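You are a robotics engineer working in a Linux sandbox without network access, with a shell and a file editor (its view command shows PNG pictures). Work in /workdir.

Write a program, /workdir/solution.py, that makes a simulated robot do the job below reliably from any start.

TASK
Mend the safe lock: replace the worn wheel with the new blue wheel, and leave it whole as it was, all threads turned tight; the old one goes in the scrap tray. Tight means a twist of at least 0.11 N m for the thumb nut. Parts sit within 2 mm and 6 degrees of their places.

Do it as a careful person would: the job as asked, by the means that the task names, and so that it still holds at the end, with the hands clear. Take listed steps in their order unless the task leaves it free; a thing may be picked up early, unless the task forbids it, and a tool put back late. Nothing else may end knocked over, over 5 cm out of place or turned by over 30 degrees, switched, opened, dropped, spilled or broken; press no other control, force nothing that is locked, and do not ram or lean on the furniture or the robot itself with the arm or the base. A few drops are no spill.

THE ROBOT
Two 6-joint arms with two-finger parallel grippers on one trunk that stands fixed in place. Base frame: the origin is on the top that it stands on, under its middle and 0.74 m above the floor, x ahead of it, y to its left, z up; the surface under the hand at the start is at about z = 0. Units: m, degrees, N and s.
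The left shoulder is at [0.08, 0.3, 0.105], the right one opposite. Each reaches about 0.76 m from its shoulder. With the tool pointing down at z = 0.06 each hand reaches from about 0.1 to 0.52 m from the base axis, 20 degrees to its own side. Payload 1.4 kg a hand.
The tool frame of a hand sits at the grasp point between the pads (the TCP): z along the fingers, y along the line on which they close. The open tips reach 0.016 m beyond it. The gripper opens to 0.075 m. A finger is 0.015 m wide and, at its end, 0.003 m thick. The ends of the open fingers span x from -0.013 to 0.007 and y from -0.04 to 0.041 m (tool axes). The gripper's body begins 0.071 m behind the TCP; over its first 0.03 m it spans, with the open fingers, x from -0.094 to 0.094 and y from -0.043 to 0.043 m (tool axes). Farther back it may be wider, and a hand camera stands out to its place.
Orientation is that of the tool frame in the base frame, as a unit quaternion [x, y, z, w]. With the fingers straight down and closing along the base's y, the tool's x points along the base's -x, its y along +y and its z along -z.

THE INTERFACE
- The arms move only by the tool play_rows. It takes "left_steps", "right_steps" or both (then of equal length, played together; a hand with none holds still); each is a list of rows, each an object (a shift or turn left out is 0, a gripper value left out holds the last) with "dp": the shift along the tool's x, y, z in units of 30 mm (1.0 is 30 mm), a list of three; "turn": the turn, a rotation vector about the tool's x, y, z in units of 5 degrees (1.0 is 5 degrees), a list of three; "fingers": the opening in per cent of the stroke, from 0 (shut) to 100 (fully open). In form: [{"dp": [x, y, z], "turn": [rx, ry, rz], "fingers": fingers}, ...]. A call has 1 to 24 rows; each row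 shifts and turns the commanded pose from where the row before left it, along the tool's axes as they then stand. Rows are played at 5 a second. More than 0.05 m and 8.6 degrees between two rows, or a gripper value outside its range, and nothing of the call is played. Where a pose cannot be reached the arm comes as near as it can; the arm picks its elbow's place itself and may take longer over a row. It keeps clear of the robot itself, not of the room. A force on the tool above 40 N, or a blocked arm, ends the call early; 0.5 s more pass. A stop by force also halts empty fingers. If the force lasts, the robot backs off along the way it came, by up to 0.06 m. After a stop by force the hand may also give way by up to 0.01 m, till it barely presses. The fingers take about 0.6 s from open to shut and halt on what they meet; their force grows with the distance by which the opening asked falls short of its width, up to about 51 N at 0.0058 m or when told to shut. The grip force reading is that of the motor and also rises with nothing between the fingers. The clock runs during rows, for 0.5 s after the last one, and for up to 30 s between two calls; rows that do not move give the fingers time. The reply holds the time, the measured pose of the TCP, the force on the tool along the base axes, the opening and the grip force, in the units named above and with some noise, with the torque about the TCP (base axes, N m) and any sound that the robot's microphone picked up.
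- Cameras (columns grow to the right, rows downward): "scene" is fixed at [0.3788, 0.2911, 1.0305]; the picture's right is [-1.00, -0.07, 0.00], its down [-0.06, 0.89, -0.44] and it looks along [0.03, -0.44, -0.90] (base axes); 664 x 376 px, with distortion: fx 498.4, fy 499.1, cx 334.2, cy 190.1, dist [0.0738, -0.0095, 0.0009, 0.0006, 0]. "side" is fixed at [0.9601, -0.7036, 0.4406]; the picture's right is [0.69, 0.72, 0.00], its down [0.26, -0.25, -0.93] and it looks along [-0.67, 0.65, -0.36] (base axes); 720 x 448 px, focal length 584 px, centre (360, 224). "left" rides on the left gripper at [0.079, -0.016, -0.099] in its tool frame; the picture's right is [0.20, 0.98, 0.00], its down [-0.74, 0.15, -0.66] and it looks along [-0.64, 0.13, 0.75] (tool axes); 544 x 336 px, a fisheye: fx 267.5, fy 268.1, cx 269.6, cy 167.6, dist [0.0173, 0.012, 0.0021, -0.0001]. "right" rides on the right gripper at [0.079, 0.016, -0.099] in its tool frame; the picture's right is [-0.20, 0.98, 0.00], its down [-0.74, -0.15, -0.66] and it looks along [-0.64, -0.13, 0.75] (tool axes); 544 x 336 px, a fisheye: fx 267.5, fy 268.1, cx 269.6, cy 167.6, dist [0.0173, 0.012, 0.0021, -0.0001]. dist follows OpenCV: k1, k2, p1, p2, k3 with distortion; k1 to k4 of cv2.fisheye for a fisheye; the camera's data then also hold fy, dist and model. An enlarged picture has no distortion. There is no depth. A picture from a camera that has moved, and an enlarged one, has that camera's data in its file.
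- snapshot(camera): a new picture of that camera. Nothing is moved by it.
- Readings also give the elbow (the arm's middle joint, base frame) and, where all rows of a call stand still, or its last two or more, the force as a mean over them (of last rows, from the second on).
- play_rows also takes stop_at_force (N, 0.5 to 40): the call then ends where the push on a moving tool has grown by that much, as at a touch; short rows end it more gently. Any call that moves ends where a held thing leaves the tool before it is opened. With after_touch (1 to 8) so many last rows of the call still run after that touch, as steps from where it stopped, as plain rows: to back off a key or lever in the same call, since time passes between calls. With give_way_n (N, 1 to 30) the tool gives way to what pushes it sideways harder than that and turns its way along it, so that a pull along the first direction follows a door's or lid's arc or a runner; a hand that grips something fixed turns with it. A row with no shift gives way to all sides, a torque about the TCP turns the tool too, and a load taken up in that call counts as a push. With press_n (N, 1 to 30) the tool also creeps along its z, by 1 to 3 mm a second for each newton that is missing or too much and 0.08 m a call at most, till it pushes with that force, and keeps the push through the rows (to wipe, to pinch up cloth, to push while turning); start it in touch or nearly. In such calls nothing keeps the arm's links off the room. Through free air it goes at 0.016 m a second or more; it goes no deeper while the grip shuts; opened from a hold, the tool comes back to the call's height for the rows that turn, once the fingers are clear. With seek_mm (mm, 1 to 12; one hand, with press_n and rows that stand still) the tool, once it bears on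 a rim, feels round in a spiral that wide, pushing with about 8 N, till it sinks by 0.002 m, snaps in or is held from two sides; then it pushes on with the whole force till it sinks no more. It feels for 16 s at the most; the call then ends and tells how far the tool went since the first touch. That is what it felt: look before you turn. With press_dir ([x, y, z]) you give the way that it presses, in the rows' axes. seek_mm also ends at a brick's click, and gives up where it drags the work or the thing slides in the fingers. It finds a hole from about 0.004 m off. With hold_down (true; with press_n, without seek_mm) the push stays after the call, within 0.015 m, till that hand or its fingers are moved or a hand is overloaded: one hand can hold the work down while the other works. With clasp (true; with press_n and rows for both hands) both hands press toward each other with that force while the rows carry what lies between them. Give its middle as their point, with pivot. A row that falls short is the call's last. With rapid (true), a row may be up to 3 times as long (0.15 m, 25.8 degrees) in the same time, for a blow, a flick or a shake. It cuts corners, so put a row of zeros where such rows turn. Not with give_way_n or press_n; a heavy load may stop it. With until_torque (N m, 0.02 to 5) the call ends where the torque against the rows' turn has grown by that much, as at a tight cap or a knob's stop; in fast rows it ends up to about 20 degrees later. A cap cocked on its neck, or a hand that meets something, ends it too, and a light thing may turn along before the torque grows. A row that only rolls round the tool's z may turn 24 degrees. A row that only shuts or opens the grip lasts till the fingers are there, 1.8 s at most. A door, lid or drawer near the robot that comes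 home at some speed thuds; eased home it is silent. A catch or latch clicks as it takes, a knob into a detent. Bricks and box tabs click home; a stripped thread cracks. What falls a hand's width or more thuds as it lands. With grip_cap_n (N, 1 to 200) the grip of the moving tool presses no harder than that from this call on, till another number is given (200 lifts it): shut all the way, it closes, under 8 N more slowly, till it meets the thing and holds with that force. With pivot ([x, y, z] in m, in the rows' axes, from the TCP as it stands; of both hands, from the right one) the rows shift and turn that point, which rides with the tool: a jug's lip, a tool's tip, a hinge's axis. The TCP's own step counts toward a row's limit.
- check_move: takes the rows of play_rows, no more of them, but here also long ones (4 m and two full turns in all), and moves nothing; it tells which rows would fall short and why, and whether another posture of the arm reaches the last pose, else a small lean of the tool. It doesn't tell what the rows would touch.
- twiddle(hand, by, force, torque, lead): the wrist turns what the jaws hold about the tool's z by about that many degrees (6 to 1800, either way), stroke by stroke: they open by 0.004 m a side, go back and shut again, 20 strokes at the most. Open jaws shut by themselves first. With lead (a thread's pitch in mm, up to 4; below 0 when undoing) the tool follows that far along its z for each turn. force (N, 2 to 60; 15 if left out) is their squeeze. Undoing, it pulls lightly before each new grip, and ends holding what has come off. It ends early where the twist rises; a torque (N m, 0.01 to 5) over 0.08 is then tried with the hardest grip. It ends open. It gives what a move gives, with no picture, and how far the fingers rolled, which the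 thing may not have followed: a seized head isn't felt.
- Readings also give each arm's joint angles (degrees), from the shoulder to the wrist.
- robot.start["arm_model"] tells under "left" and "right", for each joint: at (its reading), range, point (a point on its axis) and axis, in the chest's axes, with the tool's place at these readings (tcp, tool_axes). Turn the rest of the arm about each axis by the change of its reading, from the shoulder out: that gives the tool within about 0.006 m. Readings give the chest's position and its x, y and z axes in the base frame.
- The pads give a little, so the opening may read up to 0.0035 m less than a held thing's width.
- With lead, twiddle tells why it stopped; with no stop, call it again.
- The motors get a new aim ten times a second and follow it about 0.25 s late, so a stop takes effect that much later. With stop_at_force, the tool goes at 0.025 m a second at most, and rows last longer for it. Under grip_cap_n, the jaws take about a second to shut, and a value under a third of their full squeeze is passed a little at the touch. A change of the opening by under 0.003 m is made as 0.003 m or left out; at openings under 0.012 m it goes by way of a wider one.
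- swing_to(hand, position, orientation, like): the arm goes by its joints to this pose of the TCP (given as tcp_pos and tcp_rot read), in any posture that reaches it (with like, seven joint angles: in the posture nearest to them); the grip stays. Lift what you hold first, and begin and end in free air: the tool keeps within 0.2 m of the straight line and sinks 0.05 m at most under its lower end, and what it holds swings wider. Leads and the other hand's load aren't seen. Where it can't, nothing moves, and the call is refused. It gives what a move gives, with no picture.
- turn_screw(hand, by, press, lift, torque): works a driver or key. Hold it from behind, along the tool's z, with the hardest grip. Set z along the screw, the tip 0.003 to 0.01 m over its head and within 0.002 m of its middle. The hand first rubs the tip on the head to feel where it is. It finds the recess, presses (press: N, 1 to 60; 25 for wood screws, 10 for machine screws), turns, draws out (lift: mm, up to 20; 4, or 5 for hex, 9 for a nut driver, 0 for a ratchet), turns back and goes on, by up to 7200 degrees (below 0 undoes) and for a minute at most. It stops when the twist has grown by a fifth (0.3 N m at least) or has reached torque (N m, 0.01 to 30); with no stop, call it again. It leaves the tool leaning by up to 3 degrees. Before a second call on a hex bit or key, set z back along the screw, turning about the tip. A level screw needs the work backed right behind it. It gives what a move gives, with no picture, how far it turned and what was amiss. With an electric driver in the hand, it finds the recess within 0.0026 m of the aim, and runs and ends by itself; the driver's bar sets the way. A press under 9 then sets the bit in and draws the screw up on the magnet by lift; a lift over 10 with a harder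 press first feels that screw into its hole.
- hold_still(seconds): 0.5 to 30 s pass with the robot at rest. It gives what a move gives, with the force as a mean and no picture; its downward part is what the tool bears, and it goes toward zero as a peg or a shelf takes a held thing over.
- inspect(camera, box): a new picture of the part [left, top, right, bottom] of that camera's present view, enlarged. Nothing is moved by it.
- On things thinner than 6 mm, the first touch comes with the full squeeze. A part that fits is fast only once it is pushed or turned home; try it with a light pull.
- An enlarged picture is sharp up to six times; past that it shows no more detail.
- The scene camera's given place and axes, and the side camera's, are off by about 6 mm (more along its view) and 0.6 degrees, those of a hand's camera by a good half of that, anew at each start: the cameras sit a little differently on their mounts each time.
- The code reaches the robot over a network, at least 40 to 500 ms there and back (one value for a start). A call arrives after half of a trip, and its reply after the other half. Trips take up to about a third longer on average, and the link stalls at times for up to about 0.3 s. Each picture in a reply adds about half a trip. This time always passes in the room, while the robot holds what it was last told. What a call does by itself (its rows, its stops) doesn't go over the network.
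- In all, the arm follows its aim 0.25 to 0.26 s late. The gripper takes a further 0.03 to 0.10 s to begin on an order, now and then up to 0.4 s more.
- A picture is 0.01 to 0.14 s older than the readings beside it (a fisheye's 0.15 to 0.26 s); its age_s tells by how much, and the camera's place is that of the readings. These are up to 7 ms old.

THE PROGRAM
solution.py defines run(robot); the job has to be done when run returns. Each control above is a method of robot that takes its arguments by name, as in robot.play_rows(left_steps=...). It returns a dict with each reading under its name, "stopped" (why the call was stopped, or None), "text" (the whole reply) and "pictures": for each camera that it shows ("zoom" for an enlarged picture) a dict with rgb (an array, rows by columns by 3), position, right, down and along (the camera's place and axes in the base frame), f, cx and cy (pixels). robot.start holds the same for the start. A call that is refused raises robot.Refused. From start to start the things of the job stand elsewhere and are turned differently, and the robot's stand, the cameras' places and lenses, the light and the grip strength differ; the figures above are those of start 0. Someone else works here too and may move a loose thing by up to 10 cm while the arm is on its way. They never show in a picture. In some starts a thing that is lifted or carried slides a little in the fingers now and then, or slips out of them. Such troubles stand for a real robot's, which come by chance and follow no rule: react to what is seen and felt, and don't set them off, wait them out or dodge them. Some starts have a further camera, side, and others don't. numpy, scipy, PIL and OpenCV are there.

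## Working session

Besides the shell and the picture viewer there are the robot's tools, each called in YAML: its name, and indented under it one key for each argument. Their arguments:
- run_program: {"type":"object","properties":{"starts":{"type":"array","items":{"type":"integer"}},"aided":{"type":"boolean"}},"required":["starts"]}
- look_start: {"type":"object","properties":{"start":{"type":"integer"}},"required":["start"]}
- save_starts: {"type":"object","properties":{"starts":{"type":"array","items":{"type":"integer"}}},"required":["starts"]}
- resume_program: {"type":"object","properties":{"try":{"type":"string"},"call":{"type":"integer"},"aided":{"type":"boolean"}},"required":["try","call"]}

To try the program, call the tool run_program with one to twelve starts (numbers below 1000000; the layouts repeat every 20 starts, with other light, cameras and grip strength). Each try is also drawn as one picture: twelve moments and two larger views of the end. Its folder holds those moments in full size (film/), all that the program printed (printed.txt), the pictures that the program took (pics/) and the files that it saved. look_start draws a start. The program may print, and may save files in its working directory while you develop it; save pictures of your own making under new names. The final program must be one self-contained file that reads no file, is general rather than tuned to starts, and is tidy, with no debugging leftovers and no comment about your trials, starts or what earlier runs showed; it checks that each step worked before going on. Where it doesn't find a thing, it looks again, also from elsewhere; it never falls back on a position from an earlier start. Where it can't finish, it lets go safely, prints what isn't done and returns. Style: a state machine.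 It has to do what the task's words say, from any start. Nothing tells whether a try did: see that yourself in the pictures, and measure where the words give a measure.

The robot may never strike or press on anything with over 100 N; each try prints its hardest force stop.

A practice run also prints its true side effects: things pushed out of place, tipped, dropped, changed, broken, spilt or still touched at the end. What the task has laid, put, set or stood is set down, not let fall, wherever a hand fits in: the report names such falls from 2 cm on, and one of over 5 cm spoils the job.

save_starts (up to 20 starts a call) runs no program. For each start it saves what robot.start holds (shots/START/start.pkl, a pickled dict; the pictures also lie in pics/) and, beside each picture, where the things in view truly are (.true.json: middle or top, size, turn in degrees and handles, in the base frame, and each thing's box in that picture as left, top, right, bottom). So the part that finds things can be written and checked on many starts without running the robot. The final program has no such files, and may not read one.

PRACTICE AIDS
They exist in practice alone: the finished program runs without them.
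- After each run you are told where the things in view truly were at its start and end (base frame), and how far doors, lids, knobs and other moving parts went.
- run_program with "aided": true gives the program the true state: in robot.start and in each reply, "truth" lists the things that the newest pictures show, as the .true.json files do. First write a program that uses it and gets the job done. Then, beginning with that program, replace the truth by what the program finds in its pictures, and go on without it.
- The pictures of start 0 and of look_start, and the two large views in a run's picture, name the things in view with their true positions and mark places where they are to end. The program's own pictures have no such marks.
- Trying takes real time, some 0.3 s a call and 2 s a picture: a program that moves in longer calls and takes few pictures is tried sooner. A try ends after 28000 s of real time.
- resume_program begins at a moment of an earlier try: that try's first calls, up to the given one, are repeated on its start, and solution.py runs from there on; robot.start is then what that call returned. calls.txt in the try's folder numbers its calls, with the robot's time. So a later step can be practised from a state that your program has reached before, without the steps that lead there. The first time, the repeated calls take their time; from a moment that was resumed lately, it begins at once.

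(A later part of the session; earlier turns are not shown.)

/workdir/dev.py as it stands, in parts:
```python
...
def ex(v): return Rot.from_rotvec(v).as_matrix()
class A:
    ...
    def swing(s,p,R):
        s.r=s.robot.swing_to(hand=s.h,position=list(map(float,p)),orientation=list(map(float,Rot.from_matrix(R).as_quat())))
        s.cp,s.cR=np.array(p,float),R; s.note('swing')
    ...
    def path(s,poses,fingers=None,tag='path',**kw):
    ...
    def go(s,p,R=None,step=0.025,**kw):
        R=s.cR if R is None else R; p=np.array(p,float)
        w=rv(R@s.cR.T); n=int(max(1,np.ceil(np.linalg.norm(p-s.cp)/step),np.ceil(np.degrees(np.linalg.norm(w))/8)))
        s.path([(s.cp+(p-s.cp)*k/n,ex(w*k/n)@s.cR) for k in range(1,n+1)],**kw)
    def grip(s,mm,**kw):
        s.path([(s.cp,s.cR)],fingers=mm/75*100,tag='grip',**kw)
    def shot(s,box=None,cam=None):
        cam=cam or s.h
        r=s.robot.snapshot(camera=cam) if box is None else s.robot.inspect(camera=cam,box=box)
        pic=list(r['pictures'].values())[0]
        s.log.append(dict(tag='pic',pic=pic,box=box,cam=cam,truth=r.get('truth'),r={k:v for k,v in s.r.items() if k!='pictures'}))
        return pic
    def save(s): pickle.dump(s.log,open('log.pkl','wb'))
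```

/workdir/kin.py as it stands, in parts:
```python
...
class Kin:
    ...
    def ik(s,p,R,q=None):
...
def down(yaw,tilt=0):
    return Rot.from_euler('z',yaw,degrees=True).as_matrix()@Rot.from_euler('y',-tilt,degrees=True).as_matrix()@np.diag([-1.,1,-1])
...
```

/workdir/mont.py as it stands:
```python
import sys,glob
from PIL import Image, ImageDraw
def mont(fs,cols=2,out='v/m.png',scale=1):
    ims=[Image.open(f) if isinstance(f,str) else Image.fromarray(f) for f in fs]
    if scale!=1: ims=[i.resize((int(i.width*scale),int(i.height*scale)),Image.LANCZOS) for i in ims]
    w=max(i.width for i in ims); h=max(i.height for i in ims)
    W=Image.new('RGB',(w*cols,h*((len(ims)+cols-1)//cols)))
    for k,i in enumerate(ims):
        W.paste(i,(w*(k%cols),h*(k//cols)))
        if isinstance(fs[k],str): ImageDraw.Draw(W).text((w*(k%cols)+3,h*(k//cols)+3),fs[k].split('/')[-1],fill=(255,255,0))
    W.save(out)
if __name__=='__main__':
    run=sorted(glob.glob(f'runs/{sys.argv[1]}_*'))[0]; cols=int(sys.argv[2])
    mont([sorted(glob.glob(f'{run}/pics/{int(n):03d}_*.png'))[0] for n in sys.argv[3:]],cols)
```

run_program:
  starts: [1]

```text
start 1: the program ran to its end; ended at 166 s after 204 calls; force stops 0; side effects: none; picture: runs/005_start1/film.png
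truly, at the start (base frame, m): blue wheel middle [0.25, 0.3, 0.016], turned -90.0 degrees; lock hood middle [0.3, 0.08, 0.03], turned -90.0 degrees; thumb nut middle [0.3, 0.122, 0.058], turned -90.0 degrees; thumb nut middle [0.3, 0.038, 0.058], turned -90.0 degrees; scrap top [0.27, -0.22, 0.004], turned -90.0 degrees; scrap tray middle [0.27, -0.22, 0.015], turned -90.0 degrees; leaflet middle [0.554, -0.043, 0.133], turned -80.0 degrees; relocker box middle [0.66, -0.42, 0.035], turned -90.0 degrees; dial ring box middle [0.66, 0.56, 0.055], turned -89.0 degrees
truly, at the end (base frame, m): blue wheel middle [0.25, 0.3, 0.016], turned -90.0 degrees; lock hood middle [0.3, 0.08, 0.03], turned -90.0 degrees; thumb nut middle [0.3, 0.122, 0.058], turned -90.0 degrees; thumb nut middle [0.3, 0.038, 0.058], turned -90.0 degrees; scrap top [0.27, -0.22, 0.004], turned -90.0 degrees; scrap tray middle [0.27, -0.22, 0.015], turned -90.0 degrees; leaflet middle [0.554, -0.043, 0.133], turned -80.0 degrees; relocker box middle [0.66, -0.42, 0.035], turned -90.0 degrees; dial ring box middle [0.66, 0.56, 0.055], turned -89.0 degrees
[ 0.1493 -1.0932  0.5083]
az 75.12389629268625
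swing 1.2 p [ 0.3603 -0.2999  0.0888] err [ 0.3  0.1 -1.2] [ 0.41  0.6  -0.65] F [2.1, 0.6, 0.9] w 0.0751 
grip 2.0 p [ 0.3602 -0.2998  0.0887] err [ 0.2  0.2 -1.3] [ 0.34  0.69 -0.72] F [2.8, -0.2, 1.4] w 0.0751 
grip 3.4 p [ 0.3596 -0.2998  0.0881] err [-0.4  0.2 -1.9] [ 0.48  0.51 -0.4 ] F [-0.8, 0.0, -0.1] w 0.0 
swing 4.9 p [ 0.3582 -0.2979  0.09  ] err [-1.8  2.1  0. ] [ 0.21 -0.14  0.63] F [-1.9, 0.1, -0.9] w 0.0 
grip 6.1 p [ 0.3583 -0.2977  0.09  ] err [-1.7  2.3  0. ] [ 0.21 -0.14  0.63] F [-0.9, 0.1, 0.0] w 0.0751 
grip 7.5 p [ 0.3586 -0.2979  0.0901] err [-1.4  2.1  0.1] [ 0.21 -0.14  0.63] F [-1.9, -0.7, -0.3] w 0.0 
grip 8.8 p [ 0.3588 -0.298   0.0903] err [-1.2  2.   0.3] [ 0.2  -0.26  0.63] F [-2.1, -0.1, -1.3] w 0.0751 
swing 9.7 p [ 0.3501 -0.3     0.078 ] err [ 0.1  0.  -2. ] [ 0.23  0.8  -0.8 ] F [3.8, -0.1, 1.1] w 0.0751 
0 0.15 [0.0, 0.2, 0.4, 0.4, 0.6, 0.8, 0.8, 0.9, 0.9, 0.9, 0.7, 0.6, 0.6, 0.5, 0.4, 0.1, 0.1, -0.2, -0.2, -0.4, -0.6, -0.7, -0.9, -0.9, -0.9, -0.9, -0.9, -0.7, -0.7, -0.6, -0.4, -0.4]
1 0.15 [0.5, 0.5, 0.5, 0.5, 0.5, 0.5, 0.7, 0.7, 0.7, 0.7, 0.7, 0.7, 0.7, 0.7, 0.7, 0.6, 0.7, 0.6, 0.6, 0.2, 0.2, 0.2, -0.3, -0.3, -0.3, -0.3, -0.3, -0.3, -0.3, -0.3, -0.3, -0.3]
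2 0.15 [-0.0, -0.0, -0.0, 0.1, 0.1, 0.2, 0.6, 0.8, 0.8, 0.7, 0.8, 0.7, 0.7, 0.7, 0.7, 0.5, 0.3, 0.3, -0.1, -0.1, -0.1, -0.4, -0.4, -0.5, -0.5, -0.5, -0.5, -0.5, -0.5, -0.4, -0.2, -0.2]
3 0.3 [0.2, 0.2, 0.5, 0.7, 0.9, 1.1, 1.4, 1.5, 1.8, 1.7, 1.5, 1.5, 1.3, 1.2, 0.9, 0.6, 0.2, -0.0, -0.3, -0.7, -1.0, -1.2, -1.5, -1.8, -1.8, -1.8, -1.6, -1.6, -1.0, -1.0, -0.3, -0.4]
4 0.3 [-0.1, 0.2, 0.2, 0.6, 0.9, 1.3, 1.3, 1.8, 1.8, 1.6, 1.7, 1.4, 1.5, 1.3, 0.8, 0.8, 0.3, 0.3, -0.3, -0.3, -0.9, -0.9, -1.5, -1.5, -1.5, -1.5, -1.4, -1.3, -1.2, -1.2, -0.8, -0.8]
5 0.4 [0.4, 0.4, 1.0, 1.0, 1.6, 2.1, 2.1, 2.6, 2.6, 2.6, 2.4, 2.3, 1.9, 1.4, 1.0, 0.5, 0.1, -0.4, -0.8, -0.8, -1.3, -1.8, -2.3, -2.8, -2.7, -2.5, -2.5, -2.1, -1.8, -1.2, -0.8, -0.7]
```

```bash
cd /workdir; python3 -c "
from mont import *
mont(sorted(glob.glob('runs/005*/pics/*zoom.png')),2)"
```

```text
(no output)
```

View /workdir/v/m.png

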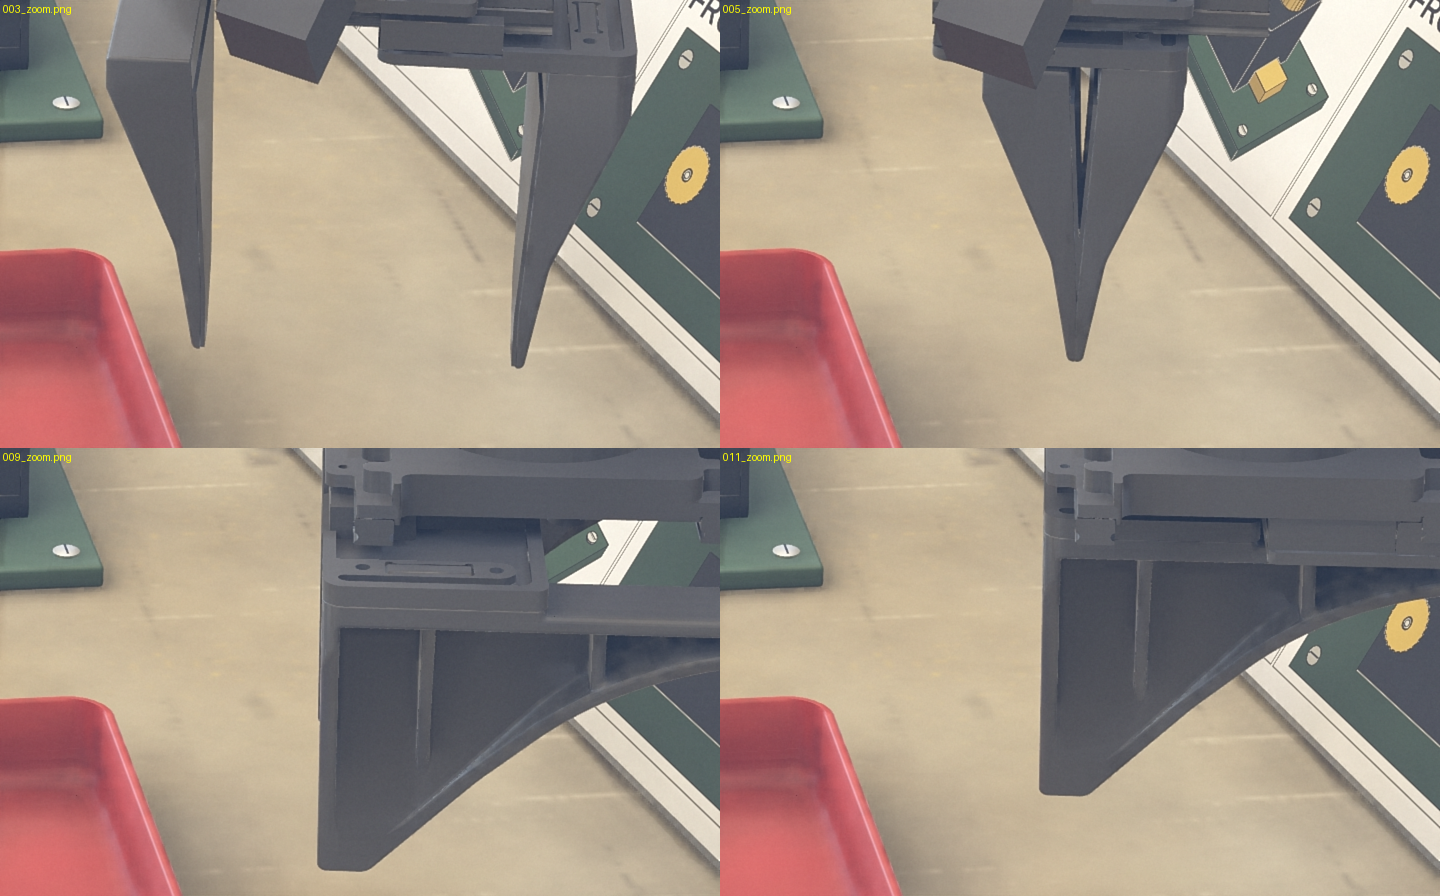

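```bash
cd /workdir
python3 - <<'E'
import json,cv2,numpy as np
c=json.load(open('runs/002_start0/pics/007_zoom.json')); print(c)
def bp(u,v,z):
    d=np.array(c['along'])+(u-c['cx'])/c['f']*np.array(c['right'])+(v-c['cy'])/c['f']*np.array(c['down'])
    p=np.array(c['position']); return (p+d*(z-p[2])/d[2])
o=bp(1046.5-720,182.5,0.052)
for n,u,v,z in [('nut',937,163.5,.065),('nut',1159,178.5,.065),('screw',840,116.5,.009),('screw',1256,144.5,.009),('screw',823.5,293.5,.009),('screw',1253,323.5,.009),('c',817,92,.008),('c',1284,123,.008),('c',795,320,.008),('c',1280,353,.008),('bolt',863,173,.018),('bolt',860,228,.018),('ring',1028,182,.052),('ringin',1034,182,.052),('hood',911,103,.052),('hood',1190,122,.052),('hood',902,245,.052),('hood',1185,264,.052),('screwedge',828,116,.009)]:
    print(n,np.round((bp(u-720,v,z)-o)*1000,1))
E
```

```text
{'position': [0.3788, 0.2911, 1.0305], 'right': [-0.9975, -0.0711, 0.0], 'down': [-0.0637, 0.8936, -0.4443], 'along': [0.0316, -0.4432, -0.8959], 'f': 2693.3, 'cx': 220.0, 'cy': -134.0, 'age_s': 0.023}
nut [42.1  0.  13. ]
nut [-42.2   0.1  13. ]
screw [ 84.2 -37.7 -43. ]
screw [-84.  -37.6 -43. ]
screw [ 84.1  36.6 -43. ]
screw [-84.2  36.8 -43. ]
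c [ 94.5 -48.  -44. ]
c [-95.2 -48.  -44. ]
c [ 94.4  47.8 -44. ]
c [-95.   47.6 -44. ]
bolt [ 72.4 -11.  -34. ]
bolt [ 71.6  11.8 -34. ]
ring [7.1 0.3 0. ]
ringin [4.8 0.1 0. ]
hood [ 54.3 -28.8   0. ]
hood [-54.1 -28.6   0. ]
hood [53.3 28.9  0. ]
hood [-53.9  28.7   0. ]
screwedge [ 89.  -37.5 -43. ]
```

```bash
cd /workdir; mkdir -p src; cat > src/a_geometry.py <<'E'
import itertools
from collections import namedtuple

import cv2
import numpy as np
from scipy.spatial.transform import Rotation

MM = 0.001
DEG = np.pi / 180
UP = np.array([0.0, 0.0, 1.0])
FINGERS_DOWN = np.diag([-1.0, 1.0, -1.0])


class Trouble(Exception):
    """A step did not work out; the text says what is amiss."""


# ---------------------------------------------------------------- geometry

def turn(vector):
    return Rotation.from_rotvec(vector).as_matrix()


def turn_vector(matrix):
    return Rotation.from_matrix(matrix[:3, :3]).as_rotvec()


def frame(position=(0, 0, 0), axes=None):
    pose = np.eye(4)
    pose[:3, 3] = position
    if axes is not None:
        pose[:3, :3] = axes
    return pose


def upright(position, yaw=0.0):
    return frame(position, turn(UP * yaw))


def shifted(pose, shift):
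    return frame(shift) @ pose


def inverse(pose):
    return frame(-pose[:3, :3].T @ pose[:3, 3], pose[:3, :3].T)


def carry(pose, points):
    return np.asarray(points) @ pose[:3, :3].T + pose[:3, 3]


def difference(goal, pose):
    """Shift and turn, in the outer axes, that take pose to goal."""
    return np.r_[goal[:3, 3] - pose[:3, 3], turn_vector(goal[:3, :3] @ pose[:3, :3].T)]


def nudged(pose, step):
    return frame(pose[:3, 3] + step[:3], turn(step[3:]) @ pose[:3, :3])


def yaw_of(pose):
    return np.arctan2(pose[1, 0], pose[0, 0])


def tilt_of(pose):
    return np.arccos(min(1.0, abs(pose[2, 2])))


def wrapped(angle, period=2 * np.pi):
    return (angle + period / 2) % period - period / 2


def length(vector):
    return np.linalg.norm(vector, axis=-1)


def unit(vector):
    return vector / (length(vector)[..., None] + 1e-12)

E
cat > src/b_vision.py <<'E'

# ---------------------------------------------------------------- shapes

# How a material differs from its surroundings, as weights on relative red, green and blue.
GREEN = (-2.6, 2.0, 0.6)
BRASS = (1.3, 0.3, -1.4)
BLUE = (-1.2, 0.0, 1.2)
RED = (1.6, -1.6, 0.0)
BRIGHT = (0.2, 0.2, 0.5)
DARK = (-0.2, -0.7, 0.0)
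LIT = (0.4, 0.4, 0.0)

Edges = namedtuple("Edges", "points tangents inward tints")


class Prism:
    """An upright convex body, or with no height a flat mark, and the edges that it shows."""

    def __init__(self, outline, normals, heights, tint, crease=None, foot=True):
        self.outline, self.normals = outline, normals
        self.low, self.high = heights
        self.tint, self.crease, self.foot = tint, crease, foot
        every = max(1, len(outline) // 24)
        sides = np.unique(np.c_[normals, (normals * outline).sum(1)][::every].round(6), axis=0)
        self.walls = np.r_[np.insert(sides, 2, 0, axis=1), [[0, 0, 1, self.high], [0, 0, -1, -self.low]]]

    def edges(self, eye):
        facing = ((eye[:2] - self.outline) * self.normals).sum(1) > 0
        normals = np.c_[self.normals, np.zeros(len(facing))]
        tangents = np.cross(UP, normals)
        top = np.c_[self.outline, np.full(len(facing), self.high)]
        if self.high == self.low:
            return [(top, tangents, -normals, self.tint)]
        found = [(top[~facing], tangents[~facing], -normals[~facing], self.tint)]
        if self.crease:
            found.append((top[facing], tangents[facing], -normals[facing], self.crease))
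        if self.foot:
            found.append((top[facing] - UP * (self.high - self.low), tangents[facing], UP, self.tint))
        levels = np.arange(self.low + 1.2 * MM, self.high - 0.8 * MM, 2 * MM)
        for i in np.flatnonzero(facing != np.roll(facing, 1)):
            pair = self.normals[[i - 1, i]]
            corner = np.linalg.solve(pair, (pair * self.outline[[i - 1, i]]).sum(1))
            found.append((np.c_[np.tile(corner, (len(levels), 1)), levels], UP,
                          -normals[i] - normals[i - 1], self.tint))
        return found


def disc(x, y, radius, heights, tint, **options):
    """A cylinder; all measures in mm."""
    angles = np.linspace(0, 2 * np.pi, 24 * int(np.clip(radius / 4, 1, 3)), endpoint=False)
    normals = np.c_[np.cos(angles), np.sin(angles)]
    return Prism((normals * radius + (x, y)) * MM, normals, np.multiply(heights, MM), tint, **options)


def block(x, y, half, heights, tint, **options):
    """A box with the given half length and half width; all measures in mm."""
    outline, normals = [], []
    for nx, ny in (1, 0), (0, 1), (-1, 0), (0, -1):
        reach = half[abs(nx)] - 2
        for along in np.linspace(-reach, reach, int(reach / 1.5) + 2):
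            outline.append((x + nx * half[0] - ny * along, y + ny * half[1] + nx * along))
            normals.append((nx, ny))
    return Prism(np.array(outline) * MM, np.array(normals, float), np.multiply(heights, MM), tint, **options)


def opposite(tint):
    return tuple(-weight for weight in tint)


def hidden(points, eye, walls, margin):
    """Which of the points lie behind the convex body with these walls."""
    gap = walls[:, 3] + margin - points @ walls[:, :3].T
    rate = (eye - points) @ walls[:, :3].T
    hit = gap / np.where(abs(rate) < 1e-9, 1e-9, rate)
    enter = np.where(rate <= -1e-9, hit, 0).max(1)
    leave = np.where(rate > -1e-9, hit, 1).min(1)
    return np.maximum(enter, 0) < leave


class Shape:
    """Prisms, each with its place in the shape's own frame."""

    def __init__(self, *prisms):
        self.pieces = [(np.eye(4), prism) for prism in prisms]

    def joined(self, other, place):
        both = Shape()
        both.pieces = self.pieces + [(place @ at, prism) for at, prism in other.pieces]
        return both

    def hides(self, points, eye, margin):
        covered = np.zeros(len(points), bool)
        for at, prism in self.pieces:
            if prism.high > prism.low:
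                back = inverse(at)
                covered |= hidden(carry(back, points), carry(back, eye), prism.walls, margin)
        return covered

    def edges(self, eye):
        rows = []
        for at, prism in self.pieces:
            for points, tangents, inward, tint in prism.edges(carry(inverse(at), eye)):
                if tint and len(points):
                    columns = carry(at, points), tangents @ at[:3, :3].T, inward @ at[:3, :3].T, tint
                    rows.append(np.hstack([np.broadcast_to(column, points.shape) for column in columns]))
        rows = np.vstack(rows)
        return rows[~self.hides(rows[:, :3], eye, -0.25 * MM)]


# ---------------------------------------------------------------- pictures

Match = namedtuple("Match", "pose share count spread")


class View:
    """An undistorted picture, where it was taken from, and what blocks its sight."""

    def __init__(self, picture, pose=None, blockers=()):
        self.image = picture["rgb"].astype(np.float32)
        self.f = picture["f"]
        self.centre = np.array([picture["cx"], picture["cy"]]) - 0.5
        self.size = np.array(self.image.shape[1::-1])
        self.pose = camera_pose(picture) if pose is None else pose
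        self.blockers = list(blockers)

    def project(self, points):
        local = carry(inverse(self.pose), points)
        return local[..., :2] / np.maximum(local[..., 2:], 1e-3) * self.f + self.centre

    def on_level(self, pixels, height):
        """Where the rays through these pixels meet a level plane."""
        flat = (np.asarray(pixels, float) - self.centre) / self.f
        rays = np.insert(flat, 2, 1, axis=-1) @ self.pose[:3, :3].T
        return self.pose[:3, 3] + rays * (height - self.pose[2, 3]) / np.minimum(rays[..., 2:], -1e-3)

    def inside(self, pixels, border=3):
        return ((pixels > border) & (pixels < self.size - 1 - border)).all(-1)

    def blocked(self, points, margin=1.2 * MM):
        covered = np.zeros(len(points), bool)
        for shape, pose in self.blockers:
            back = inverse(pose)
            covered |= shape.hides(carry(back, points), carry(back, self.pose[:3, 3]), margin)
        return covered

    def pixels_per_metre(self, pose):
        return self.f / max(carry(inverse(self.pose), pose[:3, 3])[2], 0.05)

    def sample(self, pixels, image=None):
        pixels = pixels.astype(np.float32)
        return cv2.remap(self.image if image is None else image, pixels[..., 0], pixels[..., 1],
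                         cv2.INTER_LINEAR, borderMode=cv2.BORDER_REPLICATE)

    def outline(self, shape, pose, clipped=True):
        """The shape's edges in sight: points, their pixels, normals into the shape, and tints."""
        rows = shape.edges(carry(inverse(pose), self.pose[:3, 3]))
        points = carry(pose, rows[:, :3])
        pixels = self.project(points)
        along, inward = (self.project(points + 1e-4 * rows[:, k:k + 3] @ pose[:3, :3].T) - pixels for k in (3, 6))
        normals = unit(along)[:, ::-1] * (1, -1)
        normals *= np.where((normals * inward).sum(1) < 0, -1, 1)[:, None]
        keep = self.inside(pixels) & ~self.blocked(points) if clipped else slice(None)
        return rows[keep, :3], pixels[keep], normals[keep], rows[keep, 9:]

    def steps(self, pixels, normals, tints, reach):
        """How far along each normal the best colour step lies, and how strong it is."""
        offsets = np.arange(-reach - 4, reach + 4.01, 0.5)
        line = pixels[:, None] + offsets[None, :, None] * normals[:, None]
        across = (normals[:, ::-1] * (1, -1))[:, None]
        profile = sum(self.sample(line + k * across) for k in (-1.2, 0, 1.2)) / 3
        taps = np.arange(-3, 3.01, 0.5)
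        kernel = taps * np.exp(-taps ** 2 / 2)
        windows = np.lib.stride_tricks.sliding_window_view(profile, len(taps), axis=1)
        change = windows @ (kernel / kernel[taps > 0].sum())
        offsets = offsets[6:-6]
        tinted = (change / (windows.mean(-1) + 8) * tints[:, None]).sum(-1)
        crisp = length(change)
        peak = (crisp[:, 1:-1] >= crisp[:, :-2]) & (crisp[:, 1:-1] > crisp[:, 2:])
        merit = np.clip(tinted[:, 1:-1], 0, 0.45) * np.exp(-(offsets[1:-1] / reach) ** 2) * peak
        rows, best = np.arange(len(pixels)), merit.argmax(1) + 1
        before, at, after = (crisp[rows, best + k] for k in (-1, 0, 1))
        fine = 0.25 * (before - after) / np.minimum(before - 2 * at + after, -1e-6)
        return offsets[best] + np.clip(fine, -0.25, 0.25), tinted[rows, best] * (merit.max(1) > 0)


def camera_pose(picture):
    axes = np.array([picture[name] for name in ("right", "down", "along")], float).T
    return frame(picture["position"], Rotation.from_matrix(axes).as_matrix())


def fit(shape, guess, views, slack, reach=4 * MM):
    """Move the shape till its edges lie on the pictures' edges.

    slack holds how far the guess may be off along and about its own axes, in mm and degrees.
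    """
    trust = np.diag(1 / (np.array(slack) * np.repeat([MM, DEG], 3)) ** 2)
    pose, share, count, normal = guess, 0.0, 0, trust
    for narrowing in 1, 1, 0.6, 0.35, 0.2, 0.1, 0.1:
        slopes, misses, weights, limits = [], [], [], []
        for view in views:
            points, pixels, normals, tints = view.outline(shape, pose)
            if not len(points):
                continue
            span = max(2.0, round(reach * narrowing * view.pixels_per_metre(pose)))
            miss, strength = view.steps(pixels, normals, tints, span)
            moves = [nudged(np.eye(4), step) for step in np.eye(6) * 1e-5]
            slopes.append(np.stack([((view.project(carry(pose @ move, points)) - pixels) * normals).sum(1)
                                    for move in moves], 1) / 1e-5)
            misses.append(miss)
            weights.append(np.clip((strength - 0.05) / 0.12, 0, 1))
            limits.append(np.full(len(miss), max(0.6, span / 4)))
        if not slopes:
            return Match(guess, 0.0, 0, np.array(slack, float))
        slope, miss, weight, limit = map(np.concatenate, (slopes, misses, weights, limits))
        drift = inverse(guess) @ pose
        drift = np.r_[drift[:3, 3], turn_vector(drift)]
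        step = np.zeros(6)
        for softening in 4, 2, 1, 1, 1:
            robust = weight / (1 + ((miss - slope @ step) / (limit * softening)) ** 2) ** 2 / (limit + 0.4) ** 2
            normal = slope.T @ (slope * robust[:, None]) + trust
            step = np.linalg.solve(normal, slope.T @ (robust * miss) - trust @ drift)
        pose = pose @ nudged(np.eye(4), step)
        count = int(((abs(miss - slope @ step) < 1.3) & (weight > 0.3)).sum())
        share = count / len(miss)
    return Match(pose, share, count, np.sqrt(np.diag(np.linalg.inv(normal))) / np.repeat([MM, DEG], 3))


def scan(shape, guess, view, span, step, yaws=(0.0,), best=1):
    """Slide the shape over its level round the guess; gives the poses that match the picture best."""
    blur = max(1.0, 0.7 * step * view.pixels_per_metre(guess))
    tones = cv2.GaussianBlur(np.log(view.image + 8), (0, 0), blur)
    gradient = np.stack(np.gradient(tones, axis=(1, 0)), -1) * blur * 2.5
    ticks = np.arange(-span, span + step / 2, step)
    shifts = np.array([(x, y, 0) for x in ticks for y in ticks])
    scores = []
    for yaw in yaws:
        pose = guess @ upright((0, 0, 0), yaw)
        points, _, normals, tints = view.outline(shape, pose, clipped=False)
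        chosen = np.unique(np.linspace(0, len(points) - 1, 140).astype(int))
        pixels = view.project(carry(pose, points[chosen])[None] + shifts[:, None])
        column, row = np.moveaxis(np.clip(pixels.round().astype(int), 0, view.size - 1), -1, 0)
        response = np.einsum("gnca,nc,na->gn", gradient[row, column], tints[chosen], normals[chosen])
        scores.append((np.clip(response / 0.25, -0.5, 1) * view.inside(pixels)).mean(1))
    scores, poses = np.array(scores), []
    for _ in range(best):
        i, j = np.unravel_index(scores.argmax(), scores.shape)
        poses.append(shifted(guess @ upright((0, 0, 0), yaws[i]), shifts[j]))
        scores[:, length(shifts - shifts[j]) < 4 * step] = -1
    return poses

E
cat > src/c_models.py <<'E'

PLATE = Shape(block(0, 0, (95, 48), (0, 8), GREEN),
              *(disc(x, y, 4.8, (8.6, 8.6), BRIGHT) for x in (-84, 84) for y in (-37, 37)),
              block(52, 0, (20, 11), (8, 18), BRASS, foot=False))
HOOD = Shape(block(0, 0, (54, 29), (0, 44), DARK, foot=False),
             disc(0, 0, 7, (44, 44), BRASS), disc(0, 0, 4.7, (44, 44), opposite(BRASS)))
NUT = Shape(disc(0, 0, 12.3, (3, 13), BRASS, crease=LIT))
LOCK = PLATE.joined(HOOD, frame((0, 0, 8 * MM))).joined(NUT, frame((42 * MM, 0, 52 * MM))).joined(NUT, frame((-42 * MM, 0, 52 * MM)))
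E
cat > build.sh <<'E'
#!/bin/bash
cd /workdir; cat src/*.py > ${1:-lib.py}
E
chmod +x build.sh; ./build.sh
cat > tools.py <<'E'
import pickle,glob,json
from lib import *
from mont import mont
np.set_printoptions(suppress=True,linewidth=170,precision=2)
def load(n): return pickle.load(open(sorted(glob.glob(f'/workdir/runs/{n:03d}_*'))[0]+'/log.pkl','rb'))
def readpose(r,h): return frame(r[h+'_tcp_pos'],Rotation.from_quat(r[h+'_tcp_rot']).as_matrix())
def draw(view,*items,scale=1):
    im=cv2.resize(view.image.clip(0,255).astype(np.uint8),None,fx=scale,fy=scale,interpolation=cv2.INTER_CUBIC)
    for shape,pose in items:
        pts,pix,n,t=view.outline(shape,pose)
        if not len(pts): continue
        m,s=view.steps(pix,n,t,2.0)
        for p,mm,ss in zip(pix,m,s):
            c=(0,255,0) if ss>.085 and abs(mm)<1.3 else (255,0,255)
            cv2.circle(im,tuple(np.round(((p+.5)*scale-.5)*16).astype(int)),14,c,-1,cv2.LINE_AA,4)
    return im
def six(d): return np.r_[d[:3]/MM,d[3:]/DEG]
E
cat > t1.py <<'E'
from tools import *
import time
L=upright((0.3,0.08,0),-90*DEG); ims=[]
for e in load(4):
    if e['tag']=='pic' and e['box'] and e['box'][0]<180 and e['box'][0]>0:
        v=View(e['pic']); t=time.time()
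        g=scan(LOCK,L,v,0.03,0.002,np.arange(-6,7,3)*DEG)[0]
        m=fit(LOCK,g,[v],(20,20,20,6,6,6),6*MM)
        T=readpose(e['r'],'left'); true=L@inverse(m.pose)@T
        d=inverse(T)@true
        print(T[:3,3]*1000,round(m.share,2),m.count,m.spread,'err',six(difference(true,T)),'tool',six(difference(d,np.eye(4))),round(time.time()-t,2))
        ims.append(draw(v,(LOCK,m.pose)))
mont(ims[1:7],3)
E
python3 t1.py
```

```text
[301.7 116.8 122.6] 0.87 472 [0.13 0.05 0.13 0.07 0.09 0.04] err [-3.39 -7.98  3.1  -2.56 -2.14 -2.49] tool [-8.01 -3.46 -2.96 -2.1  -2.53  2.55] 0.34
[301.7 116.8 122.6] 0.84 478 [0.1  0.04 0.1  0.05 0.07 0.03] err [-3.59 -8.07  3.16 -2.46 -2.19 -2.46] tool [-8.1  -3.66 -3.01 -2.15 -2.43  2.52] 0.33
[294.9  84.3  99.5] 0.87 504 [0.09 0.05 0.11 0.07 0.08 0.05] err [-3.51 -7.18  2.22 -2.69 -1.92 -2.44] tool [-7.18 -3.56 -2.14 -1.92 -2.63  2.5 ] 0.27
[298.7  50.9 100.3] 0.87 398 [0.14 0.06 0.18 0.07 0.09 0.06] err [-3.98 -7.76  2.22 -2.72 -1.85 -2.51] tool [-7.79 -3.98 -2.1  -1.81 -2.71  2.55] 0.25
[299.6  78.   96.9] 0.8 458 [0.05 0.07 0.11 0.1  0.06 0.05] err [-5.78 -6.76  2.12 -2.3  -2.1  -2.77] tool [-0.77 -8.87 -2.07  0.08 -3.09  2.79] 0.28
[299.   78.7  97.8] 0.82 511 [0.04 0.06 0.1  0.11 0.06 0.05] err [-7.62 -6.87  3.06 -2.13 -2.26 -2.82] tool [ 7.59 -6.93 -2.99  2.07 -2.3   2.83] 0.28
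[300.6  80.4  97.3] 0.88 460 [0.05 0.07 0.1  0.09 0.06 0.05] err [ -3.94 -10.18   3.55  -2.81  -1.69  -2.35] tool [-10.05   4.22  -3.62  -3.17  -0.8    2.37] 0.26
```

View /workdir/v/m.png

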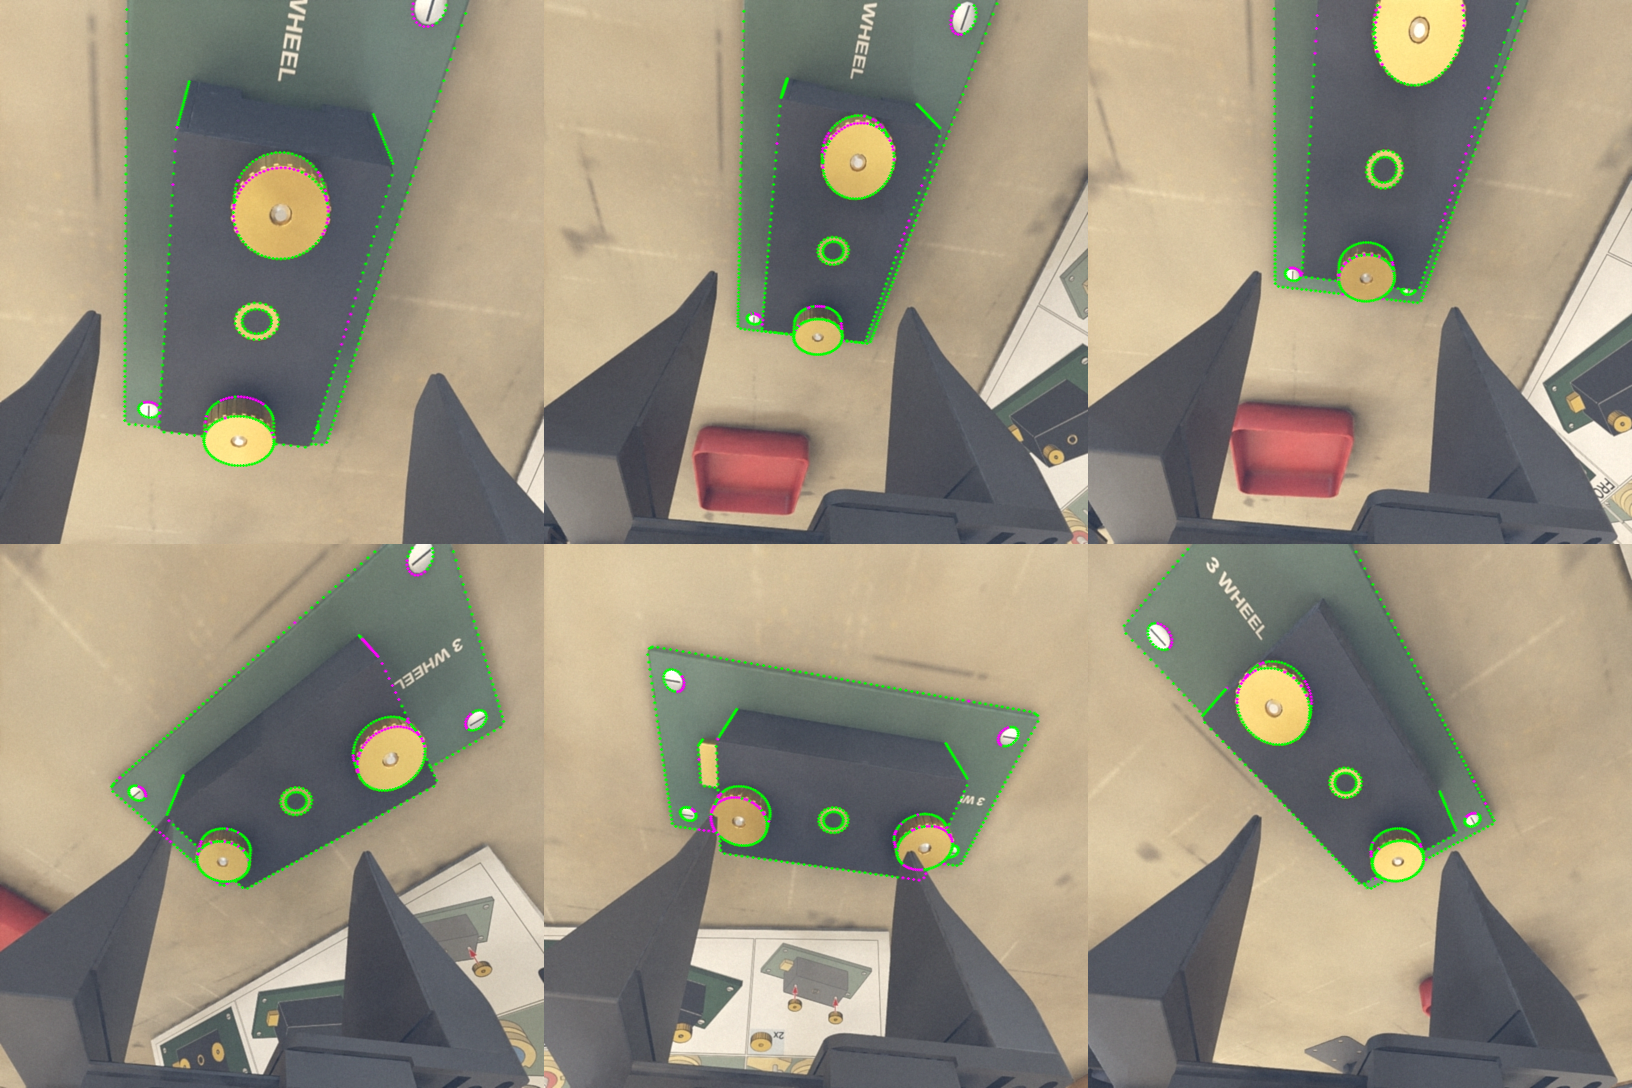

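```bash
cd /workdir
cat > solution.py <<'E'
import sys; sys.path.insert(0,'/workdir')
from dev import *
import io,contextlib
def boxat(pic,pts,pad=8):
    v=np.array(pts)-pic['position']; x=v@pic['right']; y=v@pic['down']; z=v@pic['along']
    r=np.hypot(x,y); th=np.arctan2(r,z); u=x/r*th*pic['f']*1.01+pic['cx']; w=y/r*th*pic['f']*1.01+pic['cy']
    return [int(max(0,u.min()-pad)),int(max(0,w.min()-pad)),int(min(544,u.max()+pad)),int(min(336,w.max()+pad))]
def run(robot):
    hood=[t for t in robot.start['truth'] if t['name']=='lock hood'][0]
    L=np.array(hood['centre'])*[1,1,0]; ly=hood['yaw']
    h='left' if L[1]>0.01 else 'right'
    a=A(robot,h); k=Kin(robot.start['arm_model'][h],np.array(robot.start['chest position']))
    a.log.append(dict(tag='meta',L=L,yaw=ly,h=h,model=robot.start['arm_model'][h],chest=robot.start['chest position']))
    st=robot.start['pictures'][h]; p0,R0=a.pose()
    az=np.degrees(np.arctan2(L[1]-k.pt[0][1],L[0]-0.06))
    rng=np.random.default_rng(1)
    Rl=ex([0,0,np.radians(ly)])
    corners=np.array([L+Rl@[x,y,0] for x in (-.095,.095) for y in (-.048,.048)]+[L+Rl@[x,0,.065] for x in (-.054,.054)])
    with contextlib.redirect_stdout(io.StringIO()):
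        a.swing(p0+[-0.03,0,0.01],down(0))
        a.shot([180,60,360,200]); a.shot([170,90,240,160]); a.shot([305,90,375,160])
        a.grip(30); a.shot([215,95,325,175]); a.grip(75)
        n=0
        while n<14:
            yaw=az+rng.uniform(-100,100); d=np.array([np.cos(np.radians(yaw)),np.sin(np.radians(yaw)),0])
            P=L+[0,0,rng.uniform(.105,.135)]-d*rng.uniform(-0.01,0.07)+np.cross(d,[0,0,1])*rng.uniform(-.04,.04)
            R=down(yaw,rng.uniform(-3,12))
            if (Rl.T@(P-L))[1]>0.03: continue
            q,e=k.ik(P,R,k.ik(a.cp,a.cR)[0])
            if e>1e-4 or q[3]>np.radians(86): continue
            a.go(P,R); n+=1
            a.r=robot.hold_still(seconds=0.5)
            p,Rm=a.pose(); D=Rm@R0.T
            pic=dict(st,position=p+D@(st['position']-p0),right=D@st['right'],down=D@st['down'],along=D@st['along'])
            a.shot(boxat(pic,corners))
    a.save()
E
```

```text
(no output)
```

run_program:
  starts: [1,3,0,15,9,6]
  aided: true

```text
start 1: the program ran to its end; ended at 50 s after 49 calls; force stops 0; side effects: none; picture: runs/006_start1/film.png
truly, at the start (base frame, m): blue wheel middle [0.25, 0.3, 0.016], turned -90.0 degrees; lock hood middle [0.3, 0.08, 0.03], turned -90.0 degrees; thumb nut middle [0.3, 0.122, 0.058], turned -90.0 degrees; thumb nut middle [0.3, 0.038, 0.058], turned -90.0 degrees; scrap top [0.27, -0.22, 0.004], turned -90.0 degrees; scrap tray middle [0.27, -0.22, 0.015], turned -90.0 degrees; leaflet middle [0.554, -0.043, 0.133], turned -80.0 degrees; relocker box middle [0.66, -0.42, 0.035], turned -90.0 degrees; dial ring box middle [0.66, 0.56, 0.055], turned -89.0 degrees
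truly, at the end (base frame, m): blue wheel middle [0.25, 0.3, 0.016], turned -90.0 degrees; lock hood middle [0.3, 0.08, 0.03], turned -90.0 degrees; thumb nut middle [0.3, 0.122, 0.058], turned -90.0 degrees; thumb nut middle [0.3, 0.038, 0.058], turned -90.0 degrees; scrap top [0.27, -0.22, 0.004], turned -90.0 degrees; scrap tray middle [0.27, -0.22, 0.015], turned -90.0 degrees; leaflet middle [0.554, -0.043, 0.133], turned -80.0 degrees; relocker box middle [0.66, -0.42, 0.035], turned -90.0 degrees

start 3: the program ran to its end; ended at 71 s after 49 calls; force stops 0; side effects: none; picture: runs/006_start3/film.png
truly, at the start (base frame, m): blue wheel middle [0.25, 0.3, 0.016], turned -90.0 degrees; lock hood middle [0.3, 0.08, 0.03], turned -90.0 degrees; thumb nut middle [0.3, 0.122, 0.058], turned -90.0 degrees; thumb nut middle [0.3, 0.038, 0.058], turned -90.0 degrees; scrap top [0.27, -0.22, 0.004], turned -90.0 degrees; scrap tray middle [0.27, -0.22, 0.015], turned -90.0 degrees; leaflet middle [0.581, 0.097, 0.133], turned -89.0 degrees; relocker box middle [0.66, -0.42, 0.035], turned -90.0 degrees; dial ring box middle [0.66, 0.56, 0.055], turned -89.0 degrees
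truly, at the end (base frame, m): blue wheel middle [0.25, 0.3, 0.016], turned -90.0 degrees; lock hood middle [0.3, 0.08, 0.03], turned -90.0 degrees; thumb nut middle [0.3, 0.122, 0.058], turned -90.0 degrees; thumb nut middle [0.3, 0.038, 0.058], turned -90.0 degrees; scrap top [0.27, -0.22, 0.004], turned -90.0 degrees; scrap tray middle [0.27, -0.22, 0.015], turned -90.0 degrees; relocker box middle [0.66, -0.42, 0.035], turned -90.0 degrees; leaflet middle [0.581, 0.097, 0.133], turned -89.0 degrees

start 0: the program ran to its end; ended at 47 s after 49 calls; force stops 0; side effects: none; picture: runs/006_start0/film.png
truly, at the start (base frame, m): blue wheel middle [0.15, -0.1, 0.016], turned 0.0 degrees; lock hood middle [0.37, -0.05, 0.03], turned 0.0 degrees; thumb nut middle [0.328, -0.05, 0.058], turned 0.0 degrees; thumb nut middle [0.412, -0.05, 0.058], turned 0.0 degrees; scrap top [0.67, -0.08, 0.004], turned 0.0 degrees; leaflet middle [0.374, 0.134, 0.133], turned -8.0 degrees; scrap tray middle [0.67, -0.08, 0.015], turned 0.0 degrees
truly, at the end (base frame, m): blue wheel middle [0.15, -0.1, 0.016], turned 0.0 degrees; lock hood middle [0.37, -0.05, 0.03], turned 0.0 degrees; thumb nut middle [0.328, -0.05, 0.058], turned 0.0 degrees; thumb nut middle [0.412, -0.05, 0.058], turned 0.0 degrees; scrap top [0.67, -0.08, 0.004], turned 0.0 degrees; leaflet middle [0.374, 0.134, 0.133], turned -8.0 degrees; scrap tray middle [0.67, -0.08, 0.015], turned 0.0 degrees

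start 15: the program ran to its end; ended at 62 s after 49 calls; force stops 0; side effects: none; picture: runs/006_start15/film.png
truly, at the start (base frame, m): blue wheel middle [0.53, 0.389, 0.016], turned -135.0 degrees; lock hood middle [0.41, 0.198, 0.03], turned -135.0 degrees; thumb nut middle [0.44, 0.228, 0.058], turned -135.0 degrees; thumb nut middle [0.38, 0.168, 0.058], turned -135.0 degrees; scrap top [0.177, 0.007, 0.004], turned -135.0 degrees; relocker box middle [0.311, -0.41, 0.035], turned -135.0 degrees; leaflet middle [0.626, 0.041, 0.133], turned -155.0 degrees; scrap tray middle [0.177, 0.007, 0.015], turned -135.0 degrees
truly, at the end (base frame, m): blue wheel middle [0.53, 0.389, 0.016], turned -135.0 degrees; lock hood middle [0.41, 0.198, 0.03], turned -135.0 degrees; thumb nut middle [0.44, 0.228, 0.058], turned -135.0 degrees; thumb nut middle [0.38, 0.168, 0.058], turned -135.0 degrees; scrap top [0.177, 0.007, 0.004], turned -135.0 degrees; relocker box middle [0.311, -0.41, 0.035], turned -135.0 degrees; leaflet middle [0.626, 0.041, 0.133], turned -155.0 degrees; scrap tray middle [0.177, 0.007, 0.015], turned -135.0 degrees

start 9: the program ran to its end; ended at 49 s after 49 calls; force stops 0; side effects: none; picture: runs/006_start9/film.png
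truly, at the start (base frame, m): blue wheel middle [0.25, 0.3, 0.016], turned -90.0 degrees; lock hood middle [0.3, 0.08, 0.03], turned -90.0 degrees; thumb nut middle [0.3, 0.122, 0.058], turned -90.0 degrees; thumb nut middle [0.3, 0.038, 0.058], turned -90.0 degrees; scrap top [0.27, -0.22, 0.004], turned -90.0 degrees; scrap tray middle [0.27, -0.22, 0.015], turned -90.0 degrees; relocker box middle [0.66, -0.42, 0.035], turned -90.0 degrees; leaflet middle [0.626, 0.044, 0.133], turned -93.0 degrees; dial ring box middle [0.66, 0.56, 0.055], turned -89.0 degrees
truly, at the end (base frame, m): blue wheel middle [0.25, 0.3, 0.016], turned -90.0 degrees; lock hood middle [0.3, 0.08, 0.03], turned -90.0 degrees; thumb nut middle [0.3, 0.122, 0.058], turned -90.0 degrees; thumb nut middle [0.3, 0.038, 0.058], turned -90.0 degrees; scrap top [0.27, -0.22, 0.004], turned -90.0 degrees; scrap tray middle [0.27, -0.22, 0.015], turned -90.0 degrees; relocker box middle [0.66, -0.42, 0.035], turned -90.0 degrees; leaflet middle [0.626, 0.044, 0.133], turned -93.0 degrees

start 6: the program ran to its end; ended at 59 s after 49 calls; force stops 0; side effects: none; picture: runs/006_start6/film.png
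truly, at the start (base frame, m): blue wheel middle [0.1, -0.05, 0.016], turned 0.0 degrees; lock hood middle [0.32, 0.0, 0.03], turned 0.0 degrees; thumb nut middle [0.278, 0.0, 0.058], turned 0.0 degrees; thumb nut middle [0.362, 0.0, 0.058], turned 0.0 degrees; scrap top [0.62, -0.03, 0.004], turned 0.0 degrees; leaflet middle [0.434, 0.201, 0.133], turned 14.0 degrees; scrap tray middle [0.62, -0.03, 0.015], turned 0.0 degrees
truly, at the end (base frame, m): blue wheel middle [0.1, -0.05, 0.016], turned 0.0 degrees; lock hood middle [0.32, 0.0, 0.03], turned 0.0 degrees; thumb nut middle [0.278, 0.0, 0.058], turned 0.0 degrees; thumb nut middle [0.362, 0.0, 0.058], turned 0.0 degrees; scrap top [0.62, -0.03, 0.004], turned 0.0 degrees; leaflet middle [0.434, 0.201, 0.133], turned 14.0 degrees; scrap tray middle [0.62, -0.03, 0.015], turned 0.0 degrees
```

```bash
cd /workdir; ls runs; python3 -c "
from tools import *
ims=[]
for n in (6,8):
    ims+=[e['pic']['rgb'] for e in load(n) if e['tag']=='pic'][:4]
mont(ims,4,scale=0.75)"
```

```text
002_start0
003_start1
004_start1
005_start1
006_start0
006_start1
006_start15
006_start3
006_start6
006_start9Traceback (most recent call last):
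  File "<string>", line 5, in <module>
    ims+=[e['pic']['rgb'] for e in load(n) if e['tag']=='pic'][:4]
                                   ~~~~^^^
  File "/workdir/tools.py", line 5, in load
    def load(n): return pickle.load(open(sorted(glob.glob(f'/workdir/runs/{n:03d}_*'))[0]+'/log.pkl','rb'))
                                         ~~~~~~~~~~~~~~~~~~~~~~~~~~~~~~~~~~~~~~~~~~~~~^^^
IndexError: list index out of range
```

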